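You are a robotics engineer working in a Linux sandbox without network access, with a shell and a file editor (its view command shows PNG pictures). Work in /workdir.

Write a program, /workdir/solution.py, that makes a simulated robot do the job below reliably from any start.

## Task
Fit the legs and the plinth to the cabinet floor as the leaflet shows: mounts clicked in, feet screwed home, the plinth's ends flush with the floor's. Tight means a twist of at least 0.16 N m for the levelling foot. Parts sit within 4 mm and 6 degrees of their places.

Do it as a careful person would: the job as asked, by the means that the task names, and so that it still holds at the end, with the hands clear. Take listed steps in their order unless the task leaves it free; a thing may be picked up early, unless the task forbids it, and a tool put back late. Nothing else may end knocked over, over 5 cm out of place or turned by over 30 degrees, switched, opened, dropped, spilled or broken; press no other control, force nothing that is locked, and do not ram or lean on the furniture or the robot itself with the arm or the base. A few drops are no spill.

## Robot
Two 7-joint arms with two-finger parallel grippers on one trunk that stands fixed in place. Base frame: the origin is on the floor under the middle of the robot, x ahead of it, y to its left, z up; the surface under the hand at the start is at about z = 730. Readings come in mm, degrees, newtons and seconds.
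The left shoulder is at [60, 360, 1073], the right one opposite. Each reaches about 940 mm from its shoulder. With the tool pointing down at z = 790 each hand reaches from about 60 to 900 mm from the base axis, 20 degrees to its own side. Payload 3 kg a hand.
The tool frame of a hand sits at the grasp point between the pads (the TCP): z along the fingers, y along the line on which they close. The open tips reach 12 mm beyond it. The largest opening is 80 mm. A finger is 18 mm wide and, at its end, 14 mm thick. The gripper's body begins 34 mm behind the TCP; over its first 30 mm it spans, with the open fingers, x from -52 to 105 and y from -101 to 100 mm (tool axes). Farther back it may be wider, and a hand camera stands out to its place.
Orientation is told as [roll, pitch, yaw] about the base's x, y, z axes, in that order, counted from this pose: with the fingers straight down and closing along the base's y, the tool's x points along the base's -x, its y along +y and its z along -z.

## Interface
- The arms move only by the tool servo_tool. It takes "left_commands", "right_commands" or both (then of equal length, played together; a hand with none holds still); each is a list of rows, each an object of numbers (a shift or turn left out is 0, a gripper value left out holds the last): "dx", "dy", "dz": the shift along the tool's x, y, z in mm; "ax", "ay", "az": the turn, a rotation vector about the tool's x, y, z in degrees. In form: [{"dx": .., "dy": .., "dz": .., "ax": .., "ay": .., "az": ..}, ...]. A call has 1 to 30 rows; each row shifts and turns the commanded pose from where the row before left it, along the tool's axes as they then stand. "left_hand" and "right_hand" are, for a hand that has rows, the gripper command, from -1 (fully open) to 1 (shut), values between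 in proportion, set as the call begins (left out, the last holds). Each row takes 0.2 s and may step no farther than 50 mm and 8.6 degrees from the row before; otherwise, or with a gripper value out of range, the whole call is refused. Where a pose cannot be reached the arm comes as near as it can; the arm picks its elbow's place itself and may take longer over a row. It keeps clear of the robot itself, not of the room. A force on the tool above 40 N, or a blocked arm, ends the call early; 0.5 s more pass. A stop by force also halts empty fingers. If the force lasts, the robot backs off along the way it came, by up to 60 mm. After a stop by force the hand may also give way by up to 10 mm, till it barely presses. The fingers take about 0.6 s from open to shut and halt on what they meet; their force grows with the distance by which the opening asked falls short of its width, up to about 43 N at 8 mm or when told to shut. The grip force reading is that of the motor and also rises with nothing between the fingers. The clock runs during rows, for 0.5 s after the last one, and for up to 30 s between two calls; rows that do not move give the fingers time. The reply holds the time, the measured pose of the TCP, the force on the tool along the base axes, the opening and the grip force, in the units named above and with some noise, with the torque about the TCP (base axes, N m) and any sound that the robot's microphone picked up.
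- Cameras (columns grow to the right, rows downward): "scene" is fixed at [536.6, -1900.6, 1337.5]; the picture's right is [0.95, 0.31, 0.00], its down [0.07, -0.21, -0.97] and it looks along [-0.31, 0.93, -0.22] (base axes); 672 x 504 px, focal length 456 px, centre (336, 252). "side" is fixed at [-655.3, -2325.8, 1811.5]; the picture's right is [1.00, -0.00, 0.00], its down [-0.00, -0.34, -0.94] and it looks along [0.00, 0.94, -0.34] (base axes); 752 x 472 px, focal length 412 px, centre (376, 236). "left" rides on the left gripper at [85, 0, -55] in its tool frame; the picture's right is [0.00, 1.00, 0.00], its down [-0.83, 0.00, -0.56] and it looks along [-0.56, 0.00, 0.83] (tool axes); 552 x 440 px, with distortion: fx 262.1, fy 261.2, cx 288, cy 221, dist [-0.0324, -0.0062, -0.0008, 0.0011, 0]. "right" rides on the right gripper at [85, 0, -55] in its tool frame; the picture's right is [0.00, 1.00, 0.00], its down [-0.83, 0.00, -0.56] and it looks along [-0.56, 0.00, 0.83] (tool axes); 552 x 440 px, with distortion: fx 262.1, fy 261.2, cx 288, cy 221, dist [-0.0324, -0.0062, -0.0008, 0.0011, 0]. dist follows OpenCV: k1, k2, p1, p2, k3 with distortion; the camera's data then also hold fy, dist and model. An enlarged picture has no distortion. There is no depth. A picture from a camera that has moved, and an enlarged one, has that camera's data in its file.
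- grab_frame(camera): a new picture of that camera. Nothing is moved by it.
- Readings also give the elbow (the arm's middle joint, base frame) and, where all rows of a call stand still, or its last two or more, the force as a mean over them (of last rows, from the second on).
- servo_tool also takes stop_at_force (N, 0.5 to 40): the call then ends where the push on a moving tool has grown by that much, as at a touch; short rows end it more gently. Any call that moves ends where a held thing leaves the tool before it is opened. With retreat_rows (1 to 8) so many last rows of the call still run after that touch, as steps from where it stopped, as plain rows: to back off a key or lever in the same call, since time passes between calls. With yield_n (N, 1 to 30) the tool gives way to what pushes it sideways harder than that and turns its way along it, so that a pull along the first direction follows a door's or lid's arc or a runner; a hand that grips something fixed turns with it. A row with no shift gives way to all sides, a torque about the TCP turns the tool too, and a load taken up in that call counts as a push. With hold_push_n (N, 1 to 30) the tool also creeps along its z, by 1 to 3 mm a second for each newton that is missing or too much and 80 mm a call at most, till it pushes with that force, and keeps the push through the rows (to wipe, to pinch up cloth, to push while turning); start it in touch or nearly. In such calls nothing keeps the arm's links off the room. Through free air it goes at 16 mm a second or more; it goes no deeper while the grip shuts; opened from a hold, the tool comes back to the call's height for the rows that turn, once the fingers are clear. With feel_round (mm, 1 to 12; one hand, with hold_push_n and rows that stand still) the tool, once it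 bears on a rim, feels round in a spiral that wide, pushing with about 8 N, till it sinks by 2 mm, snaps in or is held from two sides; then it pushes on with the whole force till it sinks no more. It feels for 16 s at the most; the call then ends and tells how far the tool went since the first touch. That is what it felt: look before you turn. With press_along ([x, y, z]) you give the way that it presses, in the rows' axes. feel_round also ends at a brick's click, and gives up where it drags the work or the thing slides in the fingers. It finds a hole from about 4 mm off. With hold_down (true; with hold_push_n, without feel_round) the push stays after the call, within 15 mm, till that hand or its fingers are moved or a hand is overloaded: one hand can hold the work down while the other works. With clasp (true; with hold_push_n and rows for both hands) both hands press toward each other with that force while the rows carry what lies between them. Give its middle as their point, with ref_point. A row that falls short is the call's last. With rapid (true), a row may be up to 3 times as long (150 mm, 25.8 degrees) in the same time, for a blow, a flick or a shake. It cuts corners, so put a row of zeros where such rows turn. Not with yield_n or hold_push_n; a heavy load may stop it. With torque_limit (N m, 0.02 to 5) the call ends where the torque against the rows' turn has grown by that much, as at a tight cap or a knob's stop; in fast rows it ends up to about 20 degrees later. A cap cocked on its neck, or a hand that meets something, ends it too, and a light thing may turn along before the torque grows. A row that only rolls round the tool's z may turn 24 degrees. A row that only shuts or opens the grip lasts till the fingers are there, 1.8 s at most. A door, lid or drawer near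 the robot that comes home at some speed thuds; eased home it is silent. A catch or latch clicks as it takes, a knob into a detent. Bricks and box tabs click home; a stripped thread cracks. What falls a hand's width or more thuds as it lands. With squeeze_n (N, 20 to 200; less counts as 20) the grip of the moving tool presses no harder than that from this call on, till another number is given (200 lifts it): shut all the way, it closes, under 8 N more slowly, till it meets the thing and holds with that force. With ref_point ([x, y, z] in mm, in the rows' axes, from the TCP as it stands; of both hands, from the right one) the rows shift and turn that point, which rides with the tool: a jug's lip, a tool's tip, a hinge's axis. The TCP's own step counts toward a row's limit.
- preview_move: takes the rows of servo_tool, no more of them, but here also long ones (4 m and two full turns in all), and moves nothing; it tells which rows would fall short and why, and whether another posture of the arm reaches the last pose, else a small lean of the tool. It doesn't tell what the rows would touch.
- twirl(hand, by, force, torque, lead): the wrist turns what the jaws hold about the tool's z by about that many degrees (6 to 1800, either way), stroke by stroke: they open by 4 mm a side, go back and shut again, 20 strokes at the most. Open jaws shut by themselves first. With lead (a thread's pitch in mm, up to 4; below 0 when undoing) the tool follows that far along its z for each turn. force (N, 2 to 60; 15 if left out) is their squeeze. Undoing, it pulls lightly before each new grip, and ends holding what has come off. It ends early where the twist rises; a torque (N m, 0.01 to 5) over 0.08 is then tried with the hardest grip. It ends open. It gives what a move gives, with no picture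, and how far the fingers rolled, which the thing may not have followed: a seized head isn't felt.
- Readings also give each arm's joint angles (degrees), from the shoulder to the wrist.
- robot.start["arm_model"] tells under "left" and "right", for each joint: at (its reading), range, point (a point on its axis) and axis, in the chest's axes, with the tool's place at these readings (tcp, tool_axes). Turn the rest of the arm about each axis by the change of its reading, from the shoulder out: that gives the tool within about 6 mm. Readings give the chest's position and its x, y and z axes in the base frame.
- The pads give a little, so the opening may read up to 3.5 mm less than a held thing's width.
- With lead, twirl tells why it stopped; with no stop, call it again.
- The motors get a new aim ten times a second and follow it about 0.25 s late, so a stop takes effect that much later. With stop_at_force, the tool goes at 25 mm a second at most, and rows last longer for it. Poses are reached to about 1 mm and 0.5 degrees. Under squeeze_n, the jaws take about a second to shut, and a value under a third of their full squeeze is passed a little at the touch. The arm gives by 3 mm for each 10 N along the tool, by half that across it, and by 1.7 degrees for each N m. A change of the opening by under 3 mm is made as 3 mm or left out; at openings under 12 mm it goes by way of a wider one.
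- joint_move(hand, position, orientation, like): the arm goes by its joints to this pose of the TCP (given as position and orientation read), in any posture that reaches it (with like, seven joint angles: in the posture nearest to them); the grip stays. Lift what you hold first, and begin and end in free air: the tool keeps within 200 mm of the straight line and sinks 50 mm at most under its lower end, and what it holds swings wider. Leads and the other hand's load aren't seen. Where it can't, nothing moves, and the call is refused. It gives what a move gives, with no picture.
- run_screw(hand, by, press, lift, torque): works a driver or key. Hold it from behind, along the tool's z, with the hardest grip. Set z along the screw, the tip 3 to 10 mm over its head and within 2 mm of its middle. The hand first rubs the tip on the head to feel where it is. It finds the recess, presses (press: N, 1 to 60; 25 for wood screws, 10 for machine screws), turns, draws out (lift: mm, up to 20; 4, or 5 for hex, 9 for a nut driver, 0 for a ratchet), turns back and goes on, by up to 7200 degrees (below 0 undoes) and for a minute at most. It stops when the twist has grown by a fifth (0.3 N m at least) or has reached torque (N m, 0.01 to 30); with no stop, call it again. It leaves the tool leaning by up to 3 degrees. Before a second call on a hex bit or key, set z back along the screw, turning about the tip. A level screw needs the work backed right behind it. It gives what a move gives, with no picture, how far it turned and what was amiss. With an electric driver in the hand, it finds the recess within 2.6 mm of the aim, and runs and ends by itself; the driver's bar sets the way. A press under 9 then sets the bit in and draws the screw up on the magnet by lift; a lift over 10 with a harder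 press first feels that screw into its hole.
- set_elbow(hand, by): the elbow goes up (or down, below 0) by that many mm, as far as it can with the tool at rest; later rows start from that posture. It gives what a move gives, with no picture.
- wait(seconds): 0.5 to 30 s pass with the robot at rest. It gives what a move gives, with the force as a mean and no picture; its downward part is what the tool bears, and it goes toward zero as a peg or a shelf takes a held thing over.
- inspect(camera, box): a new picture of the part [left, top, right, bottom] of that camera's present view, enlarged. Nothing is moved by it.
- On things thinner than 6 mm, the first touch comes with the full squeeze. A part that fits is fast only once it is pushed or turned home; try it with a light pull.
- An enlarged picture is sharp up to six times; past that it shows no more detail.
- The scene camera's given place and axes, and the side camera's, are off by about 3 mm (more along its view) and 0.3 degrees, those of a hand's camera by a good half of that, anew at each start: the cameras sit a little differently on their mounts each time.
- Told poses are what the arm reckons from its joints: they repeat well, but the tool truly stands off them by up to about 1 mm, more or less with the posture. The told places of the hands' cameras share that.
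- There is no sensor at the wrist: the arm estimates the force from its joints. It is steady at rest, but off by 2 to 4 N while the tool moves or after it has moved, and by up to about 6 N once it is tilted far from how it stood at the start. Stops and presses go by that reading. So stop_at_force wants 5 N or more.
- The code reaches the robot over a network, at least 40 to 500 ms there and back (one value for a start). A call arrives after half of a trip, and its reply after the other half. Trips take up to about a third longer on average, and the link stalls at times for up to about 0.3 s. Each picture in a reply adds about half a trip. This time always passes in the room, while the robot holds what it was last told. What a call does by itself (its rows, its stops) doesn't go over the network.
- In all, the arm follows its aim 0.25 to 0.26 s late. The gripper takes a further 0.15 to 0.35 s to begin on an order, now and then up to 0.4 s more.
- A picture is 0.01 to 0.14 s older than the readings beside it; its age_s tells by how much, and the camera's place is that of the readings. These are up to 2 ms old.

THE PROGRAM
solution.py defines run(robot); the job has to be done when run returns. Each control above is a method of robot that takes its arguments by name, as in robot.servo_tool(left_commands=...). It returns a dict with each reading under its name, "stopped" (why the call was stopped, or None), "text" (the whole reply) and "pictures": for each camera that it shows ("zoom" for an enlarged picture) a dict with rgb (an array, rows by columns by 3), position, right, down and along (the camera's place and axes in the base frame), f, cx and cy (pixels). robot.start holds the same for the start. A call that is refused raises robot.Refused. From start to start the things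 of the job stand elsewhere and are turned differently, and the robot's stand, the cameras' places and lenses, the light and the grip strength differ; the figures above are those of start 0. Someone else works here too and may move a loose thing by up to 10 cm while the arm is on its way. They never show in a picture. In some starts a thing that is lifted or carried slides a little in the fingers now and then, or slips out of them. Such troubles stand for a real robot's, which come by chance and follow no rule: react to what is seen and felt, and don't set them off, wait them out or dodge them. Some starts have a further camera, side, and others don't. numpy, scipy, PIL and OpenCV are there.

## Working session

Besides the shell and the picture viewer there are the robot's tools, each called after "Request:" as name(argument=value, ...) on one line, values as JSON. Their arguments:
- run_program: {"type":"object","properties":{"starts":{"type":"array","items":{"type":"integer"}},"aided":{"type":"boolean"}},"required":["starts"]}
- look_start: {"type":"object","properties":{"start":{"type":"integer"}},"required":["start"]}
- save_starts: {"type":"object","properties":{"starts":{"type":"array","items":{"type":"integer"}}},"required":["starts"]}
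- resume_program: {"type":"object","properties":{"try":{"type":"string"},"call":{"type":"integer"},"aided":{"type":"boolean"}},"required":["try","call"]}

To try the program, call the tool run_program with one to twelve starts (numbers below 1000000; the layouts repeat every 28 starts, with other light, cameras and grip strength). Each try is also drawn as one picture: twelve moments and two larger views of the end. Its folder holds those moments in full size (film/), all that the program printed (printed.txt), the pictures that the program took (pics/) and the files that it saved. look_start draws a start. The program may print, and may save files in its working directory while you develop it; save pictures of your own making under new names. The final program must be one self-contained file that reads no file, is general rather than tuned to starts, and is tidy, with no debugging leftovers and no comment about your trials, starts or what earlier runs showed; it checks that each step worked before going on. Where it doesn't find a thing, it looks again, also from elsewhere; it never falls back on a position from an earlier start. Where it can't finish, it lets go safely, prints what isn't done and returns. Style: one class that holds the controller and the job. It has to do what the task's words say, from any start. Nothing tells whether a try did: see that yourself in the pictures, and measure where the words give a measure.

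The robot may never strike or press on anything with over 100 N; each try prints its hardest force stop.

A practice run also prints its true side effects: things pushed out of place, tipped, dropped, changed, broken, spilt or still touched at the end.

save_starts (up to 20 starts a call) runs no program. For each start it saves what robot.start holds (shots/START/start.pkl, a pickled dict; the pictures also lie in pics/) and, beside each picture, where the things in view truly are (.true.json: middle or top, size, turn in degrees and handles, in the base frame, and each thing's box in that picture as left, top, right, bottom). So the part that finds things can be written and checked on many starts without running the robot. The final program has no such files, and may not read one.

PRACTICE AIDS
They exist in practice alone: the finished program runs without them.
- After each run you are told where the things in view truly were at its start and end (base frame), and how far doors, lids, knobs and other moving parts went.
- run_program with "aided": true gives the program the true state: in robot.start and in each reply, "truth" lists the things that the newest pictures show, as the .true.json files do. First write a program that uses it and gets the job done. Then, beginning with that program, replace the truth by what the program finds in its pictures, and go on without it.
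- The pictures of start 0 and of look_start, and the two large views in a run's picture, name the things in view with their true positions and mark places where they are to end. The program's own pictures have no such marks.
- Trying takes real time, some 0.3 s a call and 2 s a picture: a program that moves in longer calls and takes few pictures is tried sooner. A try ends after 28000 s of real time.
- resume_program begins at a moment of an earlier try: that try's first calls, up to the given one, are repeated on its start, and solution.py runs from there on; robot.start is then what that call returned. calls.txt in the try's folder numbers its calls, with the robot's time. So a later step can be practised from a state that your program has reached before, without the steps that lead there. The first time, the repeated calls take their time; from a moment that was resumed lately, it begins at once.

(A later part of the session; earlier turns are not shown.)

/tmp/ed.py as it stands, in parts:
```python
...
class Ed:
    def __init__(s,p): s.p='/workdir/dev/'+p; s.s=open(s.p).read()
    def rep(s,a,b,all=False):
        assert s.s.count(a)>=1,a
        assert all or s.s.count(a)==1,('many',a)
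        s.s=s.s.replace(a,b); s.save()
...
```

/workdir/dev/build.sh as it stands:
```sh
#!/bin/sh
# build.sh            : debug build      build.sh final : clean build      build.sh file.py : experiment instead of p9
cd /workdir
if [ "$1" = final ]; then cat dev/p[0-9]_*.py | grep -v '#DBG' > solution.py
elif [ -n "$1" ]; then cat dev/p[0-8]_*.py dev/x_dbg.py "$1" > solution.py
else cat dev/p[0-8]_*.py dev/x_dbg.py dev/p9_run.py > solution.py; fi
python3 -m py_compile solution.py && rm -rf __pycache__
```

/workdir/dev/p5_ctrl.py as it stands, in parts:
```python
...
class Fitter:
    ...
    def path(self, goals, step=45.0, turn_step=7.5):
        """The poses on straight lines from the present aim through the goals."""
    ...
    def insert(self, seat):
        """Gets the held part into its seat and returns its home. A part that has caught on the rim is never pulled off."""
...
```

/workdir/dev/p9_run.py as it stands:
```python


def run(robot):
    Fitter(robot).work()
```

```bash
cd /workdir && cat dev/p1_geom.py dev/p2_models.py
```

```text
"""Fits leg mounts, plinth clips, legs, levelling feet and the plinth to a cabinet floor.

Lengths are in mm and poses are 4x4 matrices in the robot's base frame.
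"""
from functools import lru_cache
from itertools import islice, product
from types import SimpleNamespace as Record

import cv2
import numpy as np
from scipy import ndimage
from scipy.spatial.transform import Rotation

X, Y, Z = np.eye(3)


# ---------------------------------------------------------------- poses

def turn(axis, degrees):
    return cv2.Rodrigues(np.radians(degrees) * np.asarray(axis, float))[0]


def pose(rotation=np.eye(3), position=(0, 0, 0)):
    out = np.eye(4)
    out[:3, :3], out[:3, 3] = rotation, position
    return out


def inverse(frame):
    return pose(frame[:3, :3].T, -frame[:3, :3].T @ frame[:3, 3])


def apply(frame, points):
    return np.asarray(points, float) @ frame[:3, :3].T + frame[:3, 3]


def shifted(frame, by):
    return pose(frame[:3, :3], frame[:3, 3] + by)


def unit(vector):
    return vector / np.maximum(np.linalg.norm(vector, axis=-1, keepdims=True), 1e-9)


def turn_between(first, second):
    """Rotation vector (degrees, base axes) from one pose's orientation to another's."""
    return Rotation.from_matrix(second[:3, :3] @ first[:3, :3].T).as_rotvec(degrees=True)


def distance(first, second):
    return float(np.linalg.norm(first[:3, 3] - second[:3, 3]))


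def angle(first, second):
    return float(np.degrees(np.arccos(np.clip(((first[:3, :3] * second[:3, :3]).sum() - 1) / 2, -1, 1))))


def lean(frame):
    """Degrees between a pose's z axis and straight up."""
    return float(np.degrees(np.arccos(np.clip(frame[2, 2], -1, 1))))


def heading(vector):
    return float(np.degrees(np.arctan2(vector[1], vector[0])))


def wrapped(degrees, period=360):
    return (degrees + period / 2) % period - period / 2


# ---------------------------------------------------------------- shapes

def circle(radius, x=0.0, y=0.0, sides=32):
    angles = np.arange(sides) * 2 * np.pi / sides
    return np.c_[x + radius * np.cos(angles), y + radius * np.sin(angles)]


def rectangle(x0, x1, y0, y1):
    return np.array([[x0, y0], [x1, y0], [x1, y1], [x0, y1]], float)


def square(side):
    return rectangle(-side / 2, side / 2, -side / 2, side / 2)


def rounded_square(side, radius):
    angles = np.radians(np.linspace(0, 90, 5))
    corner = side / 2 - radius + radius * np.c_[np.cos(angles), np.sin(angles)]
    return np.vstack([corner @ turn(Z, 90 * k)[:2, :2].T for k in range(4)])


def prism(outline, bottom, top, holes=(), soft=False):
    """An upright convex prism with holes in its top. Soft edges only count as outlines."""
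    along = unit(np.roll(outline, -1, 0) - outline)
    walls = np.c_[along[:, 1], -along[:, 0], np.zeros(len(outline))]
    lower, upper = (np.c_[outline, np.full(len(outline), z)] for z in (bottom, top))
    edges = []
    for i in range(len(outline)):
        j = (i + 1) % len(outline)
        edges.append((upper[i], upper[j], Z, walls[i], soft))
        edges.append((lower[i], lower[j], -Z, walls[i], True))
        edges.append((lower[j], upper[j], walls[i], walls[j], soft or len(outline) > 4))
    for hole in holes:
        rim = np.c_[hole, np.full(len(hole), top)]
        for a, b in zip(rim, np.roll(rim, -1, 0)):
            edges.append((a, b, Z, np.cross(Z, unit(b - a)), soft))
    offsets = np.r_[(walls * lower).sum(1), top, -bottom]
    return Record(corners=np.vstack([lower, upper]), normals=np.vstack([walls, Z, -Z]), offsets=offsets, edges=edges)


def rod(radius, x, bottom, top):
    """An upright cylinder of which only the sides count as edges."""
    solid = prism(circle(radius, x, sides=16), bottom, top)
    solid.edges = solid.edges[2::3]
    return solid


def shape(*solids, spacing=2.0):
    """Solids joined to one body, with points along its edges for matching and over its skin for clearance."""
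    rows, skin = [], []
    for solid in solids:
        for a, b, face, other, outline_only in solid.edges:
            count = max(1, int(np.linalg.norm(b - a) / spacing + 0.37))
            for share in (np.arange(count) + 0.5) / count:
                rows.append(np.r_[a + share * (b - a), unit(b - a), face, other, outline_only])
        skin.append(solid.corners)
    rows = np.array(rows)
    skin = np.vstack(skin + [rows[:, :3]])
    skin = skin[np.unique(np.round(skin / 4), axis=0, return_index=True)[1]]
    corners = np.vstack([solid.corners for solid in solids])
    return Record(solids=solids, points=rows[:, :3], tangents=rows[:, 3:6], faces=rows[:, 6:9], others=rows[:, 9:12],
                  outline_only=rows[:, 12] > 0, skin=skin, corners=corners,
                  middle=(corners.min(0) + corners.max(0)) / 2)


def hidden(solids, points, eye, grow=-0.1):
    """Which points lie behind or inside the solids, seen from the eye."""
    out = np.zeros(len(points), bool)
    for solid in solids:
        outside = points @ solid.normals.T - (solid.offsets + grow)
        rate = (eye - points) @ solid.normals.T
        crossing = -outside / np.where(np.abs(rate) < 1e-9, 1e-9, rate)
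        enters = np.where(rate < -1e-9, crossing, 0).max(1).clip(0)
        leaves = np.where(rate < -1e-9, 1, crossing).min(1).clip(None, 1)
        out |= enters < leaves
    return out


# ---------------------------------------------------------------- pictures

def make_view(picture):
    """A picture without distortion, its camera's pose (x right, y down, z along) and what stands in front of it."""
    axes = Rotation.from_matrix(np.c_[picture["right"], picture["down"], picture["along"]]).as_matrix()
    lens = np.array([[picture["f"], 0, picture["cx"] - 0.5], [0, picture.get("fy", picture["f"]), picture["cy"] - 0.5], Z])
    rgb = np.asarray(picture["rgb"])
    size = rgb.shape[1::-1]
    if np.any(picture.get("dist", 0)):
        maps = cv2.initUndistortRectifyMap(lens, np.array(picture["dist"], float), None, lens, size, cv2.CV_32FC1)
        rgb = cv2.remap(rgb, *maps, cv2.INTER_CUBIC, borderMode=cv2.BORDER_REPLICATE)
    return Record(rgb=rgb, pose=pose(axes, picture["position"]), lens=lens, size=np.array(size), blurred={}, blockers=[])


def project(view, points):
    local = apply(inverse(view.pose), np.atleast_2d(points))
    return (local[:, :2] / np.maximum(local[:, 2:], 1.0)).clip(-3, 3) * np.diag(view.lens)[:2] + view.lens[:2, 2]


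def in_picture(view, pixels, border=2):
    return ((pixels >= border) & (pixels <= view.size - 1 - border)).all(1)


def blocked(view, points):
    out = np.zeros(len(points), bool)
    for body, at in view.blockers:
        back = inverse(at)
        out |= hidden(body.solids, apply(back, points), apply(back, view.pose[:3, 3]), grow=0.6)
    return out


def log_image(view, step=1):
    if step not in view.blurred:
        view.blurred[step] = np.log(cv2.GaussianBlur(view.rgb.astype(np.float32), (0, 0), 0.8 * step) + 14)
    return view.blurred[step]


def sample(image, pixels):
    return cv2.remap(image, pixels.astype(np.float32), None, cv2.INTER_LINEAR, borderMode=cv2.BORDER_REPLICATE)


def match_edges(view, body, at, reach):
    """For the body's visible edge points: how far (mm, across the edge) the picture shows an edge, and how clearly."""
    eye = apply(inverse(at), view.pose[:3, 3])
    facing, other = (((eye - body.points) * normals).sum(1) > 0 for normals in (body.faces, body.others))
    index = np.flatnonzero(np.where(body.outline_only, facing ^ other, facing | other))
    index = index[in_picture(view, project(view, apply(at, body.points[index])), 3)]
    index = index[~hidden(body.solids, body.points[index], eye)]
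    index = index[~blocked(view, apply(at, body.points[index]))]
    if len(index) < 3:
        return None
    points, tangents = apply(at, body.points[index]), body.tangents[index] @ at[:3, :3].T
    across = unit(np.cross(points - view.pose[:3, 3], tangents))
    pixels = project(view, points)
    along = unit(project(view, points + 0.1 * tangents) - pixels)
    normal = along[:, ::-1] * [1, -1]
    scale = ((project(view, points + 0.1 * across) - pixels) * normal).sum(1) / 0.1
    normal, scale = normal * np.sign(scale)[:, None], np.abs(scale).clip(1e-3)
    span = max(reach * np.median(scale), 2.0)
    step = 1 if span < 12 else 2 if span < 26 else 4
    offsets = np.arange(-int(span / step) - 3, int(span / step) + 4) * step
    lines = pixels[:, None] + offsets[None, :, None] * normal[:, None]
    profile = sum(sample(log_image(view, step), lines + k * step * along[:, None]) for k in (-1.5, 0, 1.5)) / 3
    slope = np.linalg.norm(profile[:, 2:] - profile[:, :-2], axis=2) / np.sqrt(3)
    before, here, after = slope[:, :-2], slope[:, 1:-1], slope[:, 2:]
    merit = (here >= before) * (here >= after) * here / (here + 0.12) * np.exp(-(offsets[2:-2] / span) ** 2)
    rows, best = np.arange(len(index)), merit.argmax(1)
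    before, here, after = before[rows, best], here[rows, best], after[rows, best]
    peak = offsets[2:-2][best] + step * (0.5 * (after - before) / np.maximum(2 * here - before - after, 1e-6)).clip(-1, 1)
    return Record(index=index, points=points, across=across, miss=peak / scale, grain=1 / np.median(scale),
                  clarity=here ** 2 / (here ** 2 + 0.045 ** 2) * (merit[rows, best] > 0))


def edge_terms(found, about, reach):
    """Rows, residuals and robust weights of the least squares problem for a small turn about a point and a shift."""
    rows = np.c_[np.cross(found.points - about, found.across) * np.pi / 180, found.across]
    spread = max(reach / 3, 0.6 * found.grain)
    weight = found.clarity / (1 + (found.miss / spread) ** 2) ** 2 / max(spread, 0.3) ** 2
    return rows, found.miss, weight


def fit_pose(views, body, start, slack, reaches=(4, 3, 2, 2, 1.2, 0.8, 0.6), axes=np.eye(3)):
    """Moves a body till its edges lie on the pictures'. Slack: expected error of the start about and along the axes."""
    at, about = start, apply(start, body.middle)
    both = np.kron(np.eye(2), axes)
    prior = both @ np.diag(1 / np.square(slack)) @ both.T
    for reach in reaches:
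        centre = apply(at, body.middle)
        matrix, vector = prior.copy(), -prior @ np.r_[turn_between(start, at), centre - about]
        for view in views:
            found = match_edges(view, body, at, reach)
            if found:
                rows, miss, weight = edge_terms(found, centre, reach)
                matrix += (rows.T * weight) @ rows
                vector += (rows.T * weight) @ miss
        step = np.linalg.solve(matrix, vector)
        rotation = Rotation.from_rotvec(step[:3], degrees=True).as_matrix() @ at[:3, :3]
        at = pose(rotation, centre + step[3:] - rotation @ body.middle)
    return at


def edge_score(views, body, at, within=0.6):
    """The share of the body's visible edges that the pictures confirm."""
    marks = []
    for view in views:
        found = match_edges(view, body, at, 1.5 * within)
        if found:
            marks.append(found.clarity * np.exp(-(found.miss / max(within, found.grain)) ** 2))
    marks = np.concatenate(marks or [[]])
    return float(marks.sum() / max(len(marks), 25))


# ---------------------------------------------------------------- the things and the hand

TABLE = 730.0
FLOOR_TOP = TABLE + 26
SEATS = [(55, -112), (55, 112), (-40, -112), (-40, 112)]
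FRONT = (2, 3)
NEEDED = {"mount": 4, "clip": 2, "leg": 4, "foot": 4}
PLATE, LEG_LENGTH, CHANNEL = 3.0, 77.5, 37.2

SHAPES = {
    "mount": shape(prism(rounded_square(51.9, 5.7), 0.1, 2.9, soft=True), prism(square(30.15), 3, 24, [square(22.7)]),
                   *(prism(circle(3.9, x, sides=12), -10.6, 0, soft=True) for x in (-16, 16))),
    "clip": shape(prism(square(37.4), 0, 18, [square(31)]), prism(rectangle(18, 30, -6, 6), 0, 17.95, soft=True),
                  prism(rectangle(29.2, 31.6, -15.85, 15.85), 0, 33.6, soft=True),
                  prism(rectangle(42.9, 45.4, -15.85, 15.85), 0, 17.6, soft=True),
                  prism(rectangle(31, 43.5, -15.8, 15.8), 0, 3.1, soft=True)),
    "leg": shape(prism(square(21.7), 0, 20.8, soft=True), prism(circle(14.55), 20.8, LEG_LENGTH, [circle(10.28)])),
    "foot": shape(prism(circle(22.9, sides=48), 0, 15.7), prism(circle(8.8, sides=16), -13, 0, soft=True)),
    "floor": shape(prism(rectangle(-90, 90, -150, 150), -8, 0,
                         [circle(4.25, x, y + dy, 24) for x, y in SEATS for dy in (-16, 16)], soft=True), spacing=4),
    "plinth": shape(prism(rectangle(-5, 5, -150, 150), 0, 85), spacing=4),
    "mount board": shape(prism(rectangle(-80, 80, -85, 85), 0, 18), spacing=5),
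    "leg board": shape(prism(rectangle(-130, 130, -75, 75), 0, 20), spacing=5),
    "leaflet": shape(prism(rectangle(0, 340, -210, 210), -1, 0, soft=True), spacing=6),
}
JIG = shape(prism(rectangle(-104, 104, -164, 164), -26, -5), spacing=50)
PEGS = shape(rod(3.9, -16, -9.5, -3), rod(3.9, 16, -9.5, -3), spacing=0.4)
STAND = shape(prism(rectangle(-26, 26, -102, 102), -6, 16), spacing=50)

# The share of a thing's edges that a close picture has to confirm for it to count as seen, and as seen for sure.
SEEN = {"mount": 0.5, "clip": 0.55, "leg": 0.5, "foot": 0.4, "floor": 0.6, "plinth": 0.5}
SURE = {"mount": 0.7, "clip": 0.75, "leg": 0.65, "foot": 0.6, "floor": 0.8, "plinth": 0.7}

# How each thing may lie: its turn from upright, the yaw after which it looks the same, the steps to try and a weight.
RESTS = {
    "mount": [(turn(X, 0), 90, 10, 1), (turn(X, 27), 360, 15, 0.95), (turn(X, 118), 360, 15, 0.85),
              (turn(Y, 118), 360, 15, 0.85), (turn(X, 180), 90, 15, 0.85)],
    "clip": [(turn(X, 0), 360, 10, 1), (turn(X, 90), 360, 15, 0.85), (turn(X, -90), 360, 15, 0.85),
             (turn(Y, 90), 360, 15, 0.85), (turn(Y, -90), 360, 15, 0.85), (turn(Y, -162), 360, 15, 0.85)],
    "leg": [(turn(X, 0), 90, 90, 1), (turn(X, 90), 360, 10, 0.95), (turn(X, 180), 90, 30, 0.85)],
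    "foot": [(turn(X, 0), 360, 360, 1), (turn(X, 39), 360, 20, 0.95), (turn(X, 90), 360, 15, 0.85),
             (turn(X, 180), 360, 360, 0.85)],
    "floor": [(turn(X, 0), 360, 2, 1)],
    "plinth": [(turn(X, 0), 180, 1, 1)],
    "mount board": [(turn(X, 0), 180, 2, 1)],
    "leg board": [(turn(X, 0), 180, 2, 1)],
    "leaflet": [(turn(Z, -25) @ turn(Y, -57), 50, 1, 1)],
}

DOWN = np.diag([-1.0, 1.0, -1.0])
CAMERA = pose(np.c_[Y, [-0.8269, 0, -0.5624], [-0.5624, 0, 0.8269]], [85, 0, -55])
HANDS = ("left", "right")
ROW_KEYS = ("dx", "dy", "dz", "ax", "ay", "az")
SIDE = {"left": 1, "right": -1}
OTHER = {"left": "right", "right": "left"}


def finger_boxes(gap):
    """The fingers in the tool's frame, as rows of x0, x1, y0, y1, z0, z1."""
    half = gap / 2
    boxes = np.array([[-9, 9, half, half + 14, -6, 12], [-10, 10, half + 7, half + 21, -16, -6],
                      [-11, 11, half + 11, half + 27, -34, -16]])
    return np.vstack([boxes, boxes[:, [0, 1, 3, 2, 4, 5]] * [1, 1, -1, -1, 1, 1]])


PALM_BOXES = np.array([[-19, 19, -103, 103, -70, -34], [-28, 28, -103, 103, -150, -70], [-54, -19, -18, 18, -84, -45],
                       [72, 110, -15, 15, -85, -47], [19, 80, -8, 8, -100, -70]], float)


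def box_body(boxes):
    return Record(solids=[prism(rectangle(*box[:4]), *box[4:]) for box in boxes])


def tool_pose(position, yaw=0.0, tilt=(0, 0, 0)):
    """The tool pointing down, turned by yaw and then leant by a level rotation vector."""
    return pose(turn(tilt, 1) @ turn(Z, yaw) @ DOWN, position)


def yaw_and_tilt(tool):
    x, y, z = tool[:3, 2]
    tilt = unit(np.array([y, -x, 0])) * np.degrees(np.arctan2(np.hypot(x, y), -z))
    return heading(turn(tilt, -1) @ -tool[:3, 0]), tilt


def viewpoint(target, away, slope, bearing, facing_back=False):
    """The tool pose whose camera looks at a point from that far, down that slope and along that bearing."""
    pitch = 55.8 - slope if not facing_back else 124.2 - slope
    tool = tool_pose((0, 0, 0), bearing + 180 * facing_back, -pitch * turn(Z, bearing) @ Y)
    camera = tool @ CAMERA
    return shifted(tool, target - away * camera[:3, 2] - camera[:3, 3])
```

```bash
cd /workdir && cat dev/p3_find.py dev/p4_plan.py dev/x_dbg.py dev/e9.py dev/res.sh
```

```text
# ---------------------------------------------------------------- finding things

CELL, LAYER = 2.0, 4.0
GRID_X, GRID_Y = np.arange(-60, 1360, CELL), np.arange(-1040, 1040, CELL)


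def cells(points):
    """Row and column of the grid under each point."""
    index = np.round((np.atleast_2d(points)[:, :2] - [GRID_X[0], GRID_Y[0]]) / CELL).astype(int)
    return tuple(index.clip(0, [len(GRID_X) - 1, len(GRID_Y) - 1]).T)


def zone(centre, x0, x1, y0, y1):
    """The cells of the grid, short of its borders, within a rectangle that is counted from a centre."""
    x, y = GRID_X[:, None] - centre[0], GRID_Y - centre[1]
    return (x > x0) & (x < x1) & (y > y0) & (y < y1) & (np.abs(GRID_X[:, None] - 650) < 470) & (np.abs(GRID_Y) < 780)


def footprint(corners, grow=0):
    """The cells of the grid under a convex body."""
    out = np.zeros((len(GRID_X), len(GRID_Y)), np.uint8)
    outline = cv2.convexHull(np.int32(np.c_[cells(corners)[::-1]]))
    cv2.fillConvexPoly(out, outline, 1)
    cv2.polylines(out, [outline], True, 1, 1 + grow)
    return out > 0


def placed(things):
    return [(SHAPES[thing.kind], thing.pose) for thing in things]


def corners(thing):
    return apply(thing.pose, SHAPES[thing.kind].corners)


def middle(thing):
    return apply(thing.pose, SHAPES[thing.kind].middle)


def apart(first, second):
    """The level distance between two points."""
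    return float(np.hypot(first[0] - second[0], first[1] - second[1]))


def resting(kind, rotation, spot, level):
    """The pose of a thing that lies turned like this with its middle over a spot."""
    body = SHAPES[kind]
    return pose(rotation, np.r_[spot[:2] - (rotation @ body.middle)[:2], level - (body.corners @ rotation[2]).min()])


def uprighted(kind, at):
    """A pose that leans only by the error of its fit, set straight."""
    if lean(at) > 5:
        return at
    rotation, centre = turn(Z, heading(at[:3, 0])), SHAPES[kind].middle
    return pose(rotation, apply(at, centre) - rotation @ centre)


def clear_pixels(view, bodies):
    """How much each pixel counts: nothing where the hand or these bodies are, little where it looks aslant."""
    covered = np.zeros(view.rgb.shape[:2], np.uint8)
    for body, at in view.blockers + bodies:
        for solid in body.solids:
            cv2.fillConvexPoly(covered, cv2.convexHull(np.int32(project(view, apply(at, solid.corners)))), 1)
    clear = cv2.erode(1 - covered, np.ones((7, 7), np.uint8), borderValue=0)
    pixels = np.dstack([*np.meshgrid(*map(np.arange, view.size)), np.ones(clear.shape)])
    steepness = -unit(pixels @ np.linalg.inv(view.lens).T) @ view.pose[2, :3]
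    return np.float32(clear * np.clip((steepness - 0.55) / 0.3, 0, 1))


def laid_flat(view, image, box, height):
    """An image drawn onto a level plane, over a box (two slices) of the grid."""
    xs, ys = GRID_X[box[0]], GRID_Y[box[1]]
    plane = np.c_[CELL * Y, CELL * X, [xs[0], ys[0], height] - view.pose[:3, 3]]
    return cv2.warpPerspective(image, view.lens @ view.pose[:3, :3].T @ plane, (len(ys), len(xs)),
                               flags=cv2.INTER_LINEAR | cv2.WARP_INVERSE_MAP)


def edge_layers(views, covers):
    """A function that gives, for each level plane above the table, the edges on which the views agree there.

    An edge is stored as the cosine and sine of twice its direction, so that crossing edges cancel.
    """
    images = [(view, np.log(view.rgb.astype(np.float32) + 14), clear_pixels(view, covers)) for view in views]

    @lru_cache(maxsize=None)
    def layer(index):
        total = np.zeros((3, len(GRID_X), len(GRID_Y)), np.float32)
        for view, image, clear in images:
            (top, bottom), (left, right) = cells(view.pose[:3, 3] + [[-640], [640]])
            box = np.s_[top:bottom + 1, left:right + 1]
            flat, weight = (laid_flat(view, item, box, TABLE + index * LAYER) for item in (image, clear))
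            gx, gy = cv2.Sobel(flat, -1, 0, 1), cv2.Sobel(flat, -1, 1, 0)
            xx, yy, xy = (cv2.GaussianBlur(cv2.transform(item, np.ones((1, 3))), (0, 0), 0.7)
                          for item in (gx * gx, gy * gy, gx * gy))
            gain = weight / (cv2.dilate(xx + yy, np.ones((3, 3))) + 0.15)
            total[(slice(None), *box)] += (yy - xx) * gain, -2 * xy * gain, weight
        return total[:2] / (total[2] + 0.2)

    return layer


def match_from_above(layer, kind, at, box):
    """How well a thing's edges, as seen from above, are there when it is shifted to each cell of a box."""
    body, up = SHAPES[kind], at[2, :3]
    facing, other = (normals @ up > 0.03 for normals in (body.faces, body.others))
    index = np.flatnonzero(np.where(body.outline_only, facing ^ other, facing | other)
                           & (np.abs(body.tangents @ up) < 0.86) & (apply(at, body.points)[:, 2] < TABLE + 120))
    index = index[~hidden(body.solids, body.points[index], 1e5 * up)][::2]
    points, tangents = apply(at, body.points[index]), body.tangents[index] @ at[:3, :3].T
    doubled = 2 * np.arctan2(tangents[:, 1], tangents[:, 0])
    marks = np.c_[np.cos(doubled), np.sin(doubled)]
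    marks -= marks.mean(0) * (1 if kind in NEEDED else 0.5)
    marks = np.float32(marks / np.sqrt(len(marks) * np.square(marks).sum()))
    rows, columns = box
    total = np.zeros((rows.stop - rows.start, columns.stop - columns.start), np.float32)
    for (i, j, k), mark in zip(np.round((points - TABLE * Z) / [CELL, CELL, LAYER]).astype(int), marks):
        window = layer(k)[:, rows.start + i:rows.stop + i, columns.start + j:columns.stop + j]
        total += mark[0] * window[0] + mark[1] * window[1]
    return total


def candidates(layer, kind, area, level, count, rests=None):
    """The best few places and poses for a kind of thing that rests on a level within an area of the grid."""
    box = ndimage.find_objects(area.astype(int))[0]
    best, chosen, poses = np.zeros(area[box].shape, np.float32), np.zeros(area[box].shape, int), []
    for rotation, period, step, weight in RESTS[kind][:rests]:
        for yaw in np.arange(0, period, step):
            poses.append(resting(kind, turn(Z, yaw) @ rotation, np.zeros(2), level))
            score = weight * match_from_above(layer, kind, poses[-1], box) * area[box]
            chosen[score > best] = len(poses) - 1
            best = np.maximum(best, score)
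    peaks = np.argwhere((best == ndimage.maximum_filter(best, 25)) & (best > 0.1))
    things = [Record(kind=kind, score=best[i, j], pegs_known=False, moves=0,
                     pose=shifted(poses[chosen[i, j]], [GRID_X[box[0]][i], GRID_Y[box[1]][j], 0])) for i, j in peaks]
    return sorted(things, key=lambda thing: -thing.score)[:count]


def find_fixture(layer, views, kind, area, level):
    """The one thing of a large kind within an area, or None."""
    things = candidates(layer, kind, area, level, 4)
    slack, reaches = [0.01, 0.01, 1, 2, 2, 0.3], (4, 3, 3)
    if kind == "plinth":
        things = [Record(kind=kind, score=thing.score, pose=thing.pose @ pose(position=across * X))
                  for thing in things[:2] for across in range(-12, 13, 3)]
    if kind == "leaflet":
        slack, reaches = [1, 6, 3, 15, 25, 2], (24, 16, 12, 8, 6, 4, 3)
    for thing in things:
        thing.pose = fit_pose(views, SHAPES[kind], thing.pose, slack, reaches)
        thing.score *= edge_score(views, SHAPES[kind], thing.pose)
    return max((thing for thing in things if thing.score > 0.08), key=lambda thing: thing.score, default=None)


def find_parts(views, wanted, grounds, covers, doubts):
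    """So many loose parts of each kind. Grounds: area, level and how many ways to lie. Doubts: false finds so far."""
    layer, things = edge_layers(views, covers), []
    found = [thing for kind in wanted if wanted[kind] for area, level, rests in grounds
             for thing in candidates(layer, kind, area, level, 12, rests)]
    for thing in found:
        thing.score *= 0.8 ** sum(kind == thing.kind and apart(spot, middle(thing)) < 15 for kind, spot in doubts)
    for thing in sorted(found, key=lambda thing: -thing.score):
        if len(things) < sum(wanted.values()) + 8 and all(apart(middle(thing), middle(other)) > 34 for other in things):
            things.append(thing)
    for thing in things:
        at = fit_pose(views, SHAPES[thing.kind], thing.pose, [1, 1, 8, 3, 3, 1], (5, 4, 3, 3))
        thing.pose = uprighted(thing.kind, at)
        thing.score *= np.sqrt(edge_score(views, SHAPES[thing.kind], at))
    things.sort(key=lambda thing: -thing.score)
    return [thing for kind, count in wanted.items()
            for thing in [thing for thing in things if thing.kind == kind and thing.score > 0.11][:count]]


def best_fit(views, kind, starts, slack, axes=np.eye(3), enough=0.8):
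    """The best pose that the fits from these starts give, and its score."""
    best = starts[0], 0.0
    for start in starts:
        at = fit_pose(views, SHAPES[kind], start, slack, (6, 4, 3, 2, 2, 1.2, 0.8, 0.6), axes)
        best = max(best, (at, edge_score(views, SHAPES[kind], at)), key=lambda fit: fit[1])
        if best[1] > enough:
            break
    return best


# ---------------------------------------------------------------- room for the hand

MARGINS = {14: 0.0, 8: 0.5, 4: 1.5, 2: 4.0}

# Where a part may be gripped: a point, the closing line (None: any across its axis), the width and a cost.
GRIPS = {
    "mount": [((0, 0, z), axis, width, cost) for z, width, cost in ((14.5, 30, 0), (1.5, 52, 5)) for axis in (X, Y)],
    "clip": [((0, 0, 9), Y, 37.4, 0), ((13.4, 0, 9), X, 64, 5)],
    "leg": [((0, 0, 66), None, 29, 0), ((0, 0, 48), None, 29, 0.7), ((0, 0, 32), None, 29, 1.5)],
    "foot": [((0, 0, 8), None, 46, 0)],
    "plinth": [((0, y, 69), X, 10, abs(y) / 20) for y in range(-120, 121, 20)],
}


def box_points(boxes, spacing):
    clouds = []
    for box in boxes:
        steps = [np.linspace(low, high, int((high - low) / spacing) + 2) for low, high in box.reshape(3, 2)]
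        grid = np.stack(np.meshgrid(*steps), -1).reshape(-1, 3)
        clouds.append(grid[((grid == box[::2]) | (grid == box[1::2])).any(1)])
    return np.vstack(clouds)


@lru_cache(maxsize=None)
def finger_points(gap):
    return box_points(finger_boxes(gap), 4)


PALM = np.vstack([box_points(PALM_BOXES, 8)] + [np.c_[circle(46), np.full(32, z)] for z in range(-200, -105, 10)])
BOWL = np.array([turn(Z, yaw) @ turn(Y, dip) @ X for dip in range(0, 91, 10) for yaw in range(0, 360, 10 + dip // 3)])


def wrist_centre(tool, shoulder):
    """Where the forearm ends: beside the tool's axis, on the side of the shoulder."""
    hub = tool[:3, 3] - 207 * tool[:3, 2]
    return hub + 88 * unit(shoulder - hub - (shoulder - hub) @ tool[:3, 2] * tool[:3, 2])


def arm_points(tool, shoulder):
    """Points on the hand behind the fingers, on the wrist and under the end of the forearm."""
    wrist = wrist_centre(tool, shoulder)
    inward = unit(unit(shoulder - wrist) + 0.15 * Z)
    across = unit(np.cross(tool[:3, 2], inward))
    centres = wrist + np.array([-45 * across, 0 * across, 45 * across, 60 * inward, 120 * inward])
    return np.vstack([apply(tool, PALM), (centres[:, None] + 56 * BOWL).reshape(-1, 3)])


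def height_maps(centre, bodies):
    """The height of all that stands on the table, and the same grown sideways by each margin.

    Beyond the workplace round the centre, the room counts as taken.
    """
    heights = np.where(np.abs(GRID_Y - centre[1]) > 600, TABLE + 240, TABLE) + 700 * (GRID_X[:, None] > centre[0] + 400)
    heights = heights.astype(np.float32)
    for body, at in bodies:
        for solid in body.solids:
            points = apply(at, solid.corners)
            rows, columns = cells(points)
            box = np.s_[rows.min():rows.max() + 1, columns.min():columns.max() + 1]
            top = np.full(heights[box].shape, points[:, 2].max())
            for normal, offset in zip(solid.normals @ at[:3, :3].T, solid.offsets):
                if normal[2] > 0.2:
                    rest = offset + normal @ at[:3, 3] - normal[0] * GRID_X[box[0], None] - normal[1] * GRID_Y[box[1]]
                    top = np.minimum(top, rest / normal[2])
            heights[box] = np.maximum(heights[box], top * footprint(points)[box])
    discs = {margin: cv2.getStructuringElement(cv2.MORPH_ELLIPSE, (margin + 1, margin + 1)) for margin in MARGINS}
    return {0: heights, **{margin: cv2.dilate(heights, disc) for margin, disc in discs.items()}}


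def crowding(room, points):
    """The cost of the margin that these points keep from everything; endless if they keep none."""
    under = cells(points)
    return next((cost for margin, cost in MARGINS.items() if (points[:, 2] > room[margin][under] + 1).all()), np.inf)


def closing_lines(thing, axis):
    """The directions, either way round, in which the fingers may close on a part."""
    rotation = thing.pose[:3, :3]
    if axis is not None:
        lines = [rotation @ axis, -rotation @ axis]
    else:
        level = unit(np.cross(rotation[:, 2], Z)) if 1 < lean(thing.pose) < 179 else rotation[:, 0]
        lines = [turn(rotation[:, 2], degrees) @ level for degrees in range(0, 360, 15)]
    return [line for line in lines if abs(line[2]) < 0.55]


def grasps(thing, most_slant):
    """The ways to grip a part with the tool at most that far off its axis. Back: the way out."""
    up = thing.pose[:3, 2]
    for point, axis, width, cost in GRIPS[thing.kind]:
        for closing in closing_lines(thing, axis):
            back = unit(Z - closing[2] * closing)
            coaxial = np.degrees(np.arctan2(np.cross(back, up) @ closing, back @ up))
            for pitch in wrapped(coaxial, 7.5) + np.arange(-60, 61, 7.5):
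                along = turn(closing, pitch) @ -back
                slant = np.degrees(np.arccos(np.clip(-along @ up, -1, 1)))
                if slant <= most_slant:
                    tool = pose(np.c_[np.cross(closing, along), closing, along], apply(thing.pose, point))
                    yield Record(tool=tool, back=back, width=width, cost=cost + 0.03 * slant + 4 * abs(closing[2]))


def grips_cleanly(thing, tool, grasp):
    """Whether the hand comes down round a part, and closes, without touching it anywhere but at the grip."""
    points = np.vstack([finger_points(grasp.width + 2), finger_points(min(grasp.width + 14, 80)), PALM[PALM[:, 2] > -60]])
    local = inverse(thing.pose)
    points = apply(local @ tool, points[np.linalg.norm(points, axis=1) < 90])
    return not hidden(SHAPES[thing.kind].solids, points, 1e5 * local[:3, :3] @ grasp.back, grow=0.8).any()

import pickle,time
DBG=Record(n=0,t=0.0,calls=0,truth={},t0=time.time())
def dbg(m): open('log.txt','a').write(f"[{DBG.t:5.0f}s] {m}\n")
def dbg0(m): print(f"[{DBG.t:5.0f}s] {m}",flush=True)
def ps(T): return f"{np.round(T[:3,3],1).tolist()} yaw {heading(T[:3,0]):.1f} lean {lean(T):.1f}"
def dbg_reply(s,name,a):
    r=s.reading; DBG.t=r['time']; h=s.hand
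    line=f"  {name} {h} {r[h+'_position']} F{r[h+'_ft_force']} gap {r[h+'_finger_gap']} {r.get('heard') or ''} {r['stopped'] or ''}"
    with open('moves.txt','a') as o: o.write(f"{DBG.t:7.1f} {line} {r[h+'_orientation']} {[k for k in a if 'commands' not in k]}\n")
    if r.get('heard') or name=='twirl' or (r['stopped'] and 'stop_at_force' not in a): dbg(line[:200])
def dbg_state(s):
    d={k:v for k,v in vars(s).items() if k not in('robot','reading')}
    pickle.dump(d,open(f"state_{s.reading['time']:06.1f}.pkl",'wb'))
def resumed(robot,path):
    f=Fitter.__new__(Fitter); vars(f).update(pickle.load(open(path,'rb'))); f.robot=robot; f.reading=robot.start; return f
def dbg_things(s):
    dbg('floor '+ps(s.floor.pose)+' plinth '+ps(s.plinth.pose))
    dbg(' '.join(f"{t.kind}({middle(t)[0]:.0f},{middle(t)[1]:.0f},{middle(t)[2]:.0f}{',l%d'%lean(t.pose) if lean(t.pose)>5 else ''};{t.score:.2f})" for t in sorted(s.loose,key=lambda t:t.kind)))
def dbg_plan(p):
    y,t=yaw_and_tilt(p.tool); dbg(f"pick {p.thing.kind} {np.round(middle(p.thing)).tolist()} lean {lean(p.thing.pose):.0f} {p.hand} yaw {y:.0f} tilt {np.linalg.norm(t):.0f} z {p.tool[2,3]:.1f} cost {p.cost:.1f} real {time.time()-DBG.t0:.0f}")
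def dbg_fit(v,tag,kind,at,score,start):
    DBG.n+=1
    im=(((v.rgb/255.)**0.6*255)).astype(np.uint8)[:,:,::-1].copy()
    f=match_edges(v,SHAPES[kind],at,1.0)
    if f:
        for p,m,c in zip(project(v,f.points),f.miss,f.clarity):
            col=(0,255,0) if abs(m)<max(0.3,f.grain) and c>0.4 else (0,0,255) if c>0.4 else (255,128,0)
            cv2.circle(im,(int(p[0]*16),int(p[1]*16)),16,col,-1,cv2.LINE_AA,4)
    cv2.putText(im,f"{tag[:20]} {kind} {score:.2f}",(4,34),0,0.6,(0,255,255),2)
    cv2.imwrite(f"f{DBG.n:03d}.jpg",im)
    w=Record(**vars(v)); w.blurred={}; w.rgb=cv2.imencode('.png',v.rgb)[1]
    w.blockers=[(Record(solids=[Record(corners=q.corners,normals=q.normals,offsets=q.offsets) for q in b.solids]),T) for b,T in v.blockers]
    pickle.dump((w,tag,kind,at,score,start),open(f"f{DBG.n:03d}.pkl",'wb'))
    dbg(f"  f{DBG.n:03d} {tag} {kind} {score:.2f} d{np.round(apply(at,SHAPES[kind].middle)-apply(start,SHAPES[kind].middle),1).tolist()} r{np.round(turn_between(start,at),1).tolist()}")
_print=print
def print(*a):
    dbg(' '.join(map(str,a))); _print(f"[{DBG.t:.0f}]",*a)


def run(robot):
    t = robot.start['time']
    f = resumed(robot, '/workdir/runs/018_start0/state_0271.3.pkl' if t < 400 else '/workdir/runs/018_start25/state_0677.9.pkl')
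    try:
        while f.left_to_do()[0] == 'clip':
            f.advance()
    finally:
        _print(open('log.txt').read()[-5000:])
#!/bin/sh
# res.sh run time : the state file at/after that time and the call to resume from
cd /workdir; python3 - "$1" "$2" <<'P'
import sys,glob
run,t=sys.argv[1],float(sys.argv[2])
fs=sorted(glob.glob(f'/workdir/runs/{run}/state_*.pkl'),key=lambda f:float(f.split('_')[-1][:-4]))
f=min(fs,key=lambda f:abs(float(f.split('_')[-1][:-4])-t)); ts=float(f.split('_')[-1][:-4])
calls=[l.split() for l in open(f'/workdir/runs/{run}/calls.txt')]
print(f, [c for c in calls if abs(float(c[1])-ts)<0.35])
P
```

```bash
cd /workdir && dev/build.sh dev/e9.py && ls runs | tail -30
```

```text
011_start0
012_start0
013_start0
014_start1
014_start14
014_start15
014_start19
014_start20
014_start25
014_start3
014_start5
015_start0
016_start0
016_start20
016_start25
017_start20
018_start0
018_start1
018_start20
018_start25
019_start0
020_start0
021_start0
022_start0
023_start0
024_start0
025_start0
026_start0
027_start20
028_start20
```

Request:
resume_program(try="018_start0", call=162, aided=true)

```text
start 0: the program crashed; ended at 271 s after 0 calls; force stops 0; side effects: none; picture: runs/029_start0/film.png
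truly, at the start (base frame, mm): cabinet leg middle [787.0, -51.0, 769.0], turned -41.0 degrees; cabinet leg middle [831.0, 137.0, 769.0], turned 18.0 degrees; cabinet leg middle [634.0, -33.0, 769.0], turned 106.0 degrees; cabinet leg middle [891.0, -49.0, 769.0], turned -10.0 degrees; plinth clip middle [471.0, 469.0, 747.0], turned -102.0 degrees; plinth clip middle [392.0, 269.0, 747.0], turned 45.0 degrees; plinth board middle [727.0, 181.0, 778.0], turned -90.0 degrees; leg mount middle [576.0, 581.0, 747.0], turned -27.0 degrees; levelling foot middle [876.0, -164.0, 744.0], turned 160.0 degrees; leg mount middle [403.0, 183.0, 747.0], turned 175.0 degrees; levelling foot middle [357.0, -242.0, 744.0], turned 48.0 degrees; leg mount middle [399.0, 384.0, 747.0], turned -74.0 degrees; levelling foot middle [528.0, -266.0, 744.0], turned -128.0 degrees; leg mount middle [688.0, 608.0, 747.0], turned 121.0 degrees; levelling foot middle [419.0, -105.0, 744.0], turned 150.0 degrees; leg board middle [611.0, -125.0, 740.0], turned -90.0 degrees
truly, at the end (base frame, mm): cabinet leg middle [787.0, -51.0, 769.0], turned -41.0 degrees; cabinet leg middle [831.0, 137.0, 769.0], turned 18.0 degrees; cabinet leg middle [634.0, -33.0, 769.0], turned 106.0 degrees; cabinet leg middle [891.0, -49.0, 769.0], turned -10.0 degrees; plinth clip middle [471.0, 469.0, 747.0], turned -102.0 degrees; plinth clip middle [392.0, 269.0, 747.0], turned 45.0 degrees; plinth board middle [727.0, 181.0, 778.0], turned -90.0 degrees; leg mount middle [546.0, 262.0, 763.0], turned -90.0 degrees; levelling foot middle [876.0, -164.0, 744.0], turned 160.0 degrees; leg mount middle [546.0, 38.0, 763.0], turned 90.0 degrees; levelling foot middle [357.0, -242.0, 744.0], turned 48.0 degrees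; leg mount middle [641.0, 262.0, 763.0], turned 90.0 degrees; levelling foot middle [528.0, -266.0, 744.0], turned -128.0 degrees; leg mount middle [641.0, 38.0, 763.0], turned 90.0 degrees; levelling foot middle [419.0, -105.0, 744.0], turned 150.0 degrees; plinth holder middle [727.0, 181.0, 741.0], turned -90.0 degrees
Traceback (most recent call last):
  File "solution.py", line 1589, in run
    while f.left_to_do()[0] == 'clip':
          ~~~~~~~~~~~~^^
  File "solution.py", line 1504, in left_to_do
    return left + ["plinth"] * (not (self.plinth and self.plinth.seen))
                                                     ^^^^^^^^^^^^^^^^
AttributeError: 'types.SimpleNamespace' object has no attribute 'seen'

During handling of the above exception, another exception occurred:

Traceback (most recent call last):
  File "solution.py", line 1592, in run
    _print(open('log.txt').read()[-5000:])
           ~~~~^^^^^^^^^^^
FileNotFoundError: [Errno 2] No such file or directory: 'log.txt'
```

```bash
cd /workdir && python3 - <<'P'
import sys
sys.path.insert(0,'/workdir/dev')
from ed import Ed
Ed('x_dbg.py').rep("f.robot=robot; f.reading=robot.start; return f","f.robot=robot; f.reading=robot.start\n    for k in ('seen','in_clips'): vars(f.plinth).setdefault(k,False)\n    return f")
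P
dev/build.sh dev/e9.py; cat dev/ed.py
```

```text
import re
class Ed:
    def __init__(s,p): s.p='/workdir/dev/'+p; s.s=open(s.p).read()
    def rep(s,a,b,all=False):
        assert s.s.count(a)>=1,a
        assert all or s.s.count(a)==1,('many',a)
        s.s=s.s.replace(a,b); s.save()
    def method(s,name,new):
        m=re.search(r'    def '+name+r'\(.*?(?=\n    def |\n    # -----|\Z)',s.s,re.S); assert m,name
        s.s=s.s[:m.start()]+(new.strip('\n')+'\n' if new else '')+s.s[m.end()+(0 if new else 1):]; s.save()
    def func(s,name,new):
        m=re.search(r'^def '+name+r'\(.*?(?=\n\n\n|\Z)',s.s,re.S|re.M); assert m,name
        s.s=s.s[:m.start()]+new.strip('\n')+s.s[m.end():]; s.save()
    def save(s): open(s.p,'w').write(s.s)
```

Request:
resume_program(try="018_start0", call=162, aided=true)

```text
start 0: the program ran to its end; ended at 431 s after 105 calls; force stops 0; side effects: none; picture: runs/030_start0/film.png
truly, at the start (base frame, mm): cabinet leg middle [787.0, -51.0, 769.0], turned -41.0 degrees; cabinet leg middle [831.0, 137.0, 769.0], turned 18.0 degrees; cabinet leg middle [634.0, -33.0, 769.0], turned 106.0 degrees; cabinet leg middle [891.0, -49.0, 769.0], turned -10.0 degrees; plinth clip middle [471.0, 469.0, 747.0], turned -102.0 degrees; plinth clip middle [392.0, 269.0, 747.0], turned 45.0 degrees; plinth board middle [727.0, 181.0, 778.0], turned -90.0 degrees; leg mount middle [576.0, 581.0, 747.0], turned -27.0 degrees; levelling foot middle [876.0, -164.0, 744.0], turned 160.0 degrees; leg mount middle [403.0, 183.0, 747.0], turned 175.0 degrees; levelling foot middle [357.0, -242.0, 744.0], turned 48.0 degrees; leg mount middle [399.0, 384.0, 747.0], turned -74.0 degrees; levelling foot middle [528.0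, -266.0, 744.0], turned -128.0 degrees; leg mount middle [688.0, 608.0, 747.0], turned 121.0 degrees; levelling foot middle [419.0, -105.0, 744.0], turned 150.0 degrees; leg board middle [611.0, -125.0, 740.0], turned -90.0 degrees
truly, at the end (base frame, mm): cabinet leg middle [787.0, -51.0, 769.0], turned -41.0 degrees; cabinet leg middle [831.0, 137.0, 769.0], turned 18.0 degrees; cabinet leg middle [634.0, -33.0, 769.0], turned 106.0 degrees; cabinet leg middle [891.0, -49.0, 769.0], turned -10.0 degrees; plinth clip middle [532.0, 38.0, 776.0], turned -90.0 degrees; plinth clip middle [533.0, 262.0, 776.0], turned -90.0 degrees; plinth board middle [727.0, 181.0, 778.0], turned -90.0 degrees; leg mount middle [546.0, 262.0, 763.0], turned -90.0 degrees; levelling foot middle [876.0, -164.0, 744.0], turned 160.0 degrees; leg mount middle [546.0, 38.0, 763.0], turned 90.0 degrees; levelling foot middle [357.0, -242.0, 744.0], turned 48.0 degrees; leg mount middle [641.0, 262.0, 763.0], turned 90.0 degrees; levelling foot middle [528.0, -266.0, 744.0], turned -128.0 degrees; leg mount middle [641.0, 38.0, 763.0], turned 90.0 degrees; levelling foot middle [419.0, -105.0, 744.0], turned 150.0 degrees; cabinet floor middle [586.0, 150.0, 747.0], turned -90.0 degrees
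 342s]   f013 held clip 0.92 d[0.1, -0.2, 0.1] r[-0.0, -0.1, 0.0]
[  342s]   f014 line clip 0.89 d[-0.0, -0.0, 0.1] r[-0.0, -0.3, 0.0]
[  342s]   f015 seat mount 0.99 d[2.8, -1.7, -0.4] r[-0.0, -0.0, 0.0]
[  346s]   f016 line clip 0.49 d[-0.3, 0.1, 0.1] r[-0.0, -0.1, -0.0]
[  348s]   f017 line clip 0.61 d[-1.7, -3.2, 0.5] r[0.0, -0.6, -0.0]
[  348s]   f018 seat mount 0.89 d[-0.5, -1.1, 0.4] r[0.0, -0.2, -0.0]
[  348s] way [-2.32  0.26 -5.19]
[  361s]   hover 7 miss [ 0.07  0.03 -0.19] [-0.19 -0.22  0.15]
[  365s] bear [-0.27  0.52 21.99] [ 0.9  1.2 14.4]
[  367s] enter clip [-0.08  0.69 21.89] (rim 21.0) [-4.  -5.3 28.9]
[  370s]   f019 held clip 0.91 d[-0.4, 0.0, 0.3] r[-0.0, 0.6, 0.0]
[  370s]   f020 line clip 0.91 d[-0.0, 0.0, 0.0] r[-0.0, 0.0, 0.0]
[  370s]   f021 seat mount 0.14 d[-3.1, -0.9, 0.9] r[-0.0, 0.0, 0.0]
[  373s]   f022 line clip 0.47 d[-0.3, 0.3, 0.4] r[-0.0, -0.0, -0.0]
[  375s]   f023 line clip 0.69 d[-2.2, -1.6, -0.6] r[0.0, -0.6, 0.0]
[  375s]   f024 seat mount 0.86 d[-0.2, -2.3, -0.2] r[-0.0, -0.1, 0.0]
[  375s] way [ 2.92  0.02 -2.18]
[  379s]   hover 1 miss [ 0.08 -0.06  0.62] [-0.09 -0.15  0.16]
[  382s] bear [-0.3   0.1  21.18] [ 1.1 -0.1 13.8]
[  384s] enter clip [-0.1   0.36 21.18] (rim 21.0) [-3.1 -3.8 30.2]
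[  387s]   f025 held clip 0.92 d[0.3, 0.2, 0.2] r[-0.0, 0.6, 0.0]
[  387s]   f026 line clip 0.93 d[0.0, 0.0, -0.0] r[-0.0, 0.0, 0.0]
[  387s]   f027 seat mount 0.96 d[1.4, -0.8, 1.2] r[0.0, 0.0, -0.0]
[  390s]   f028 line clip 0.63 d[-1.7, -4.0, -0.1] r[-0.0, -0.4, -0.0]
[  390s]   f029 seat mount 0.89 d[-0.1, -0.8, 0.3] r[0.0, -0.1, -0.1]
[  390s] way [-1.14 -0.58 -4.61]
[  398s]   hover 4 miss [ 0.18  0.04 -0.11] [-0.17 -0.06 -0.26]
[  401s] bear [ 0.08  0.23 21.81] [ 2.6  2.1 15. ]
[  403s] enter clip [ 0.28  0.41 21.81] (rim 21.0) [-3.  -5.5 31.3]
[  406s]   f030 held clip 0.85 d[0.4, -0.2, 0.4] r[-0.0, -1.0, 0.0]
[  406s]   f031 line clip 0.85 d[0.0, -0.0, -0.1] r[-0.0, 0.1, 0.0]
[  406s]   f032 seat mount 0.23 d[1.0, 3.6, 0.7] r[0.0, -0.0, 0.0]
[  410s]   f033 line clip 0.83 d[-2.0, 1.4, 0.0] r[-0.0, 1.3, -0.0]
[  410s]   f034 seat mount 0.90 d[0.4, -1.9, 0.5] r[-0.0, 0.1, 0.0]
[  410s] way [ 0.96  0.01 -3.13]
[  412s]   hover 0 miss [-0.03  0.12 -0.94] [-0.15  0.11 -0.26]
[  415s] bear [-0.17 -0.32 20.64] [ 0.  -0.2 15.1]
[  418s] enter clip [ 0.73 -0.32 -0.16] (rim 21.0) [ 0.5 -1.5 16.2]
[  420s] pressed [ 0.81 -0.09 -0.46] [ -5.7 -11.1  35.5] 
[  431s]   f035 fitted clip 0.87 d[-0.0, -0.0, -1.4] r[-0.1, 0.5, 0.4]
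```

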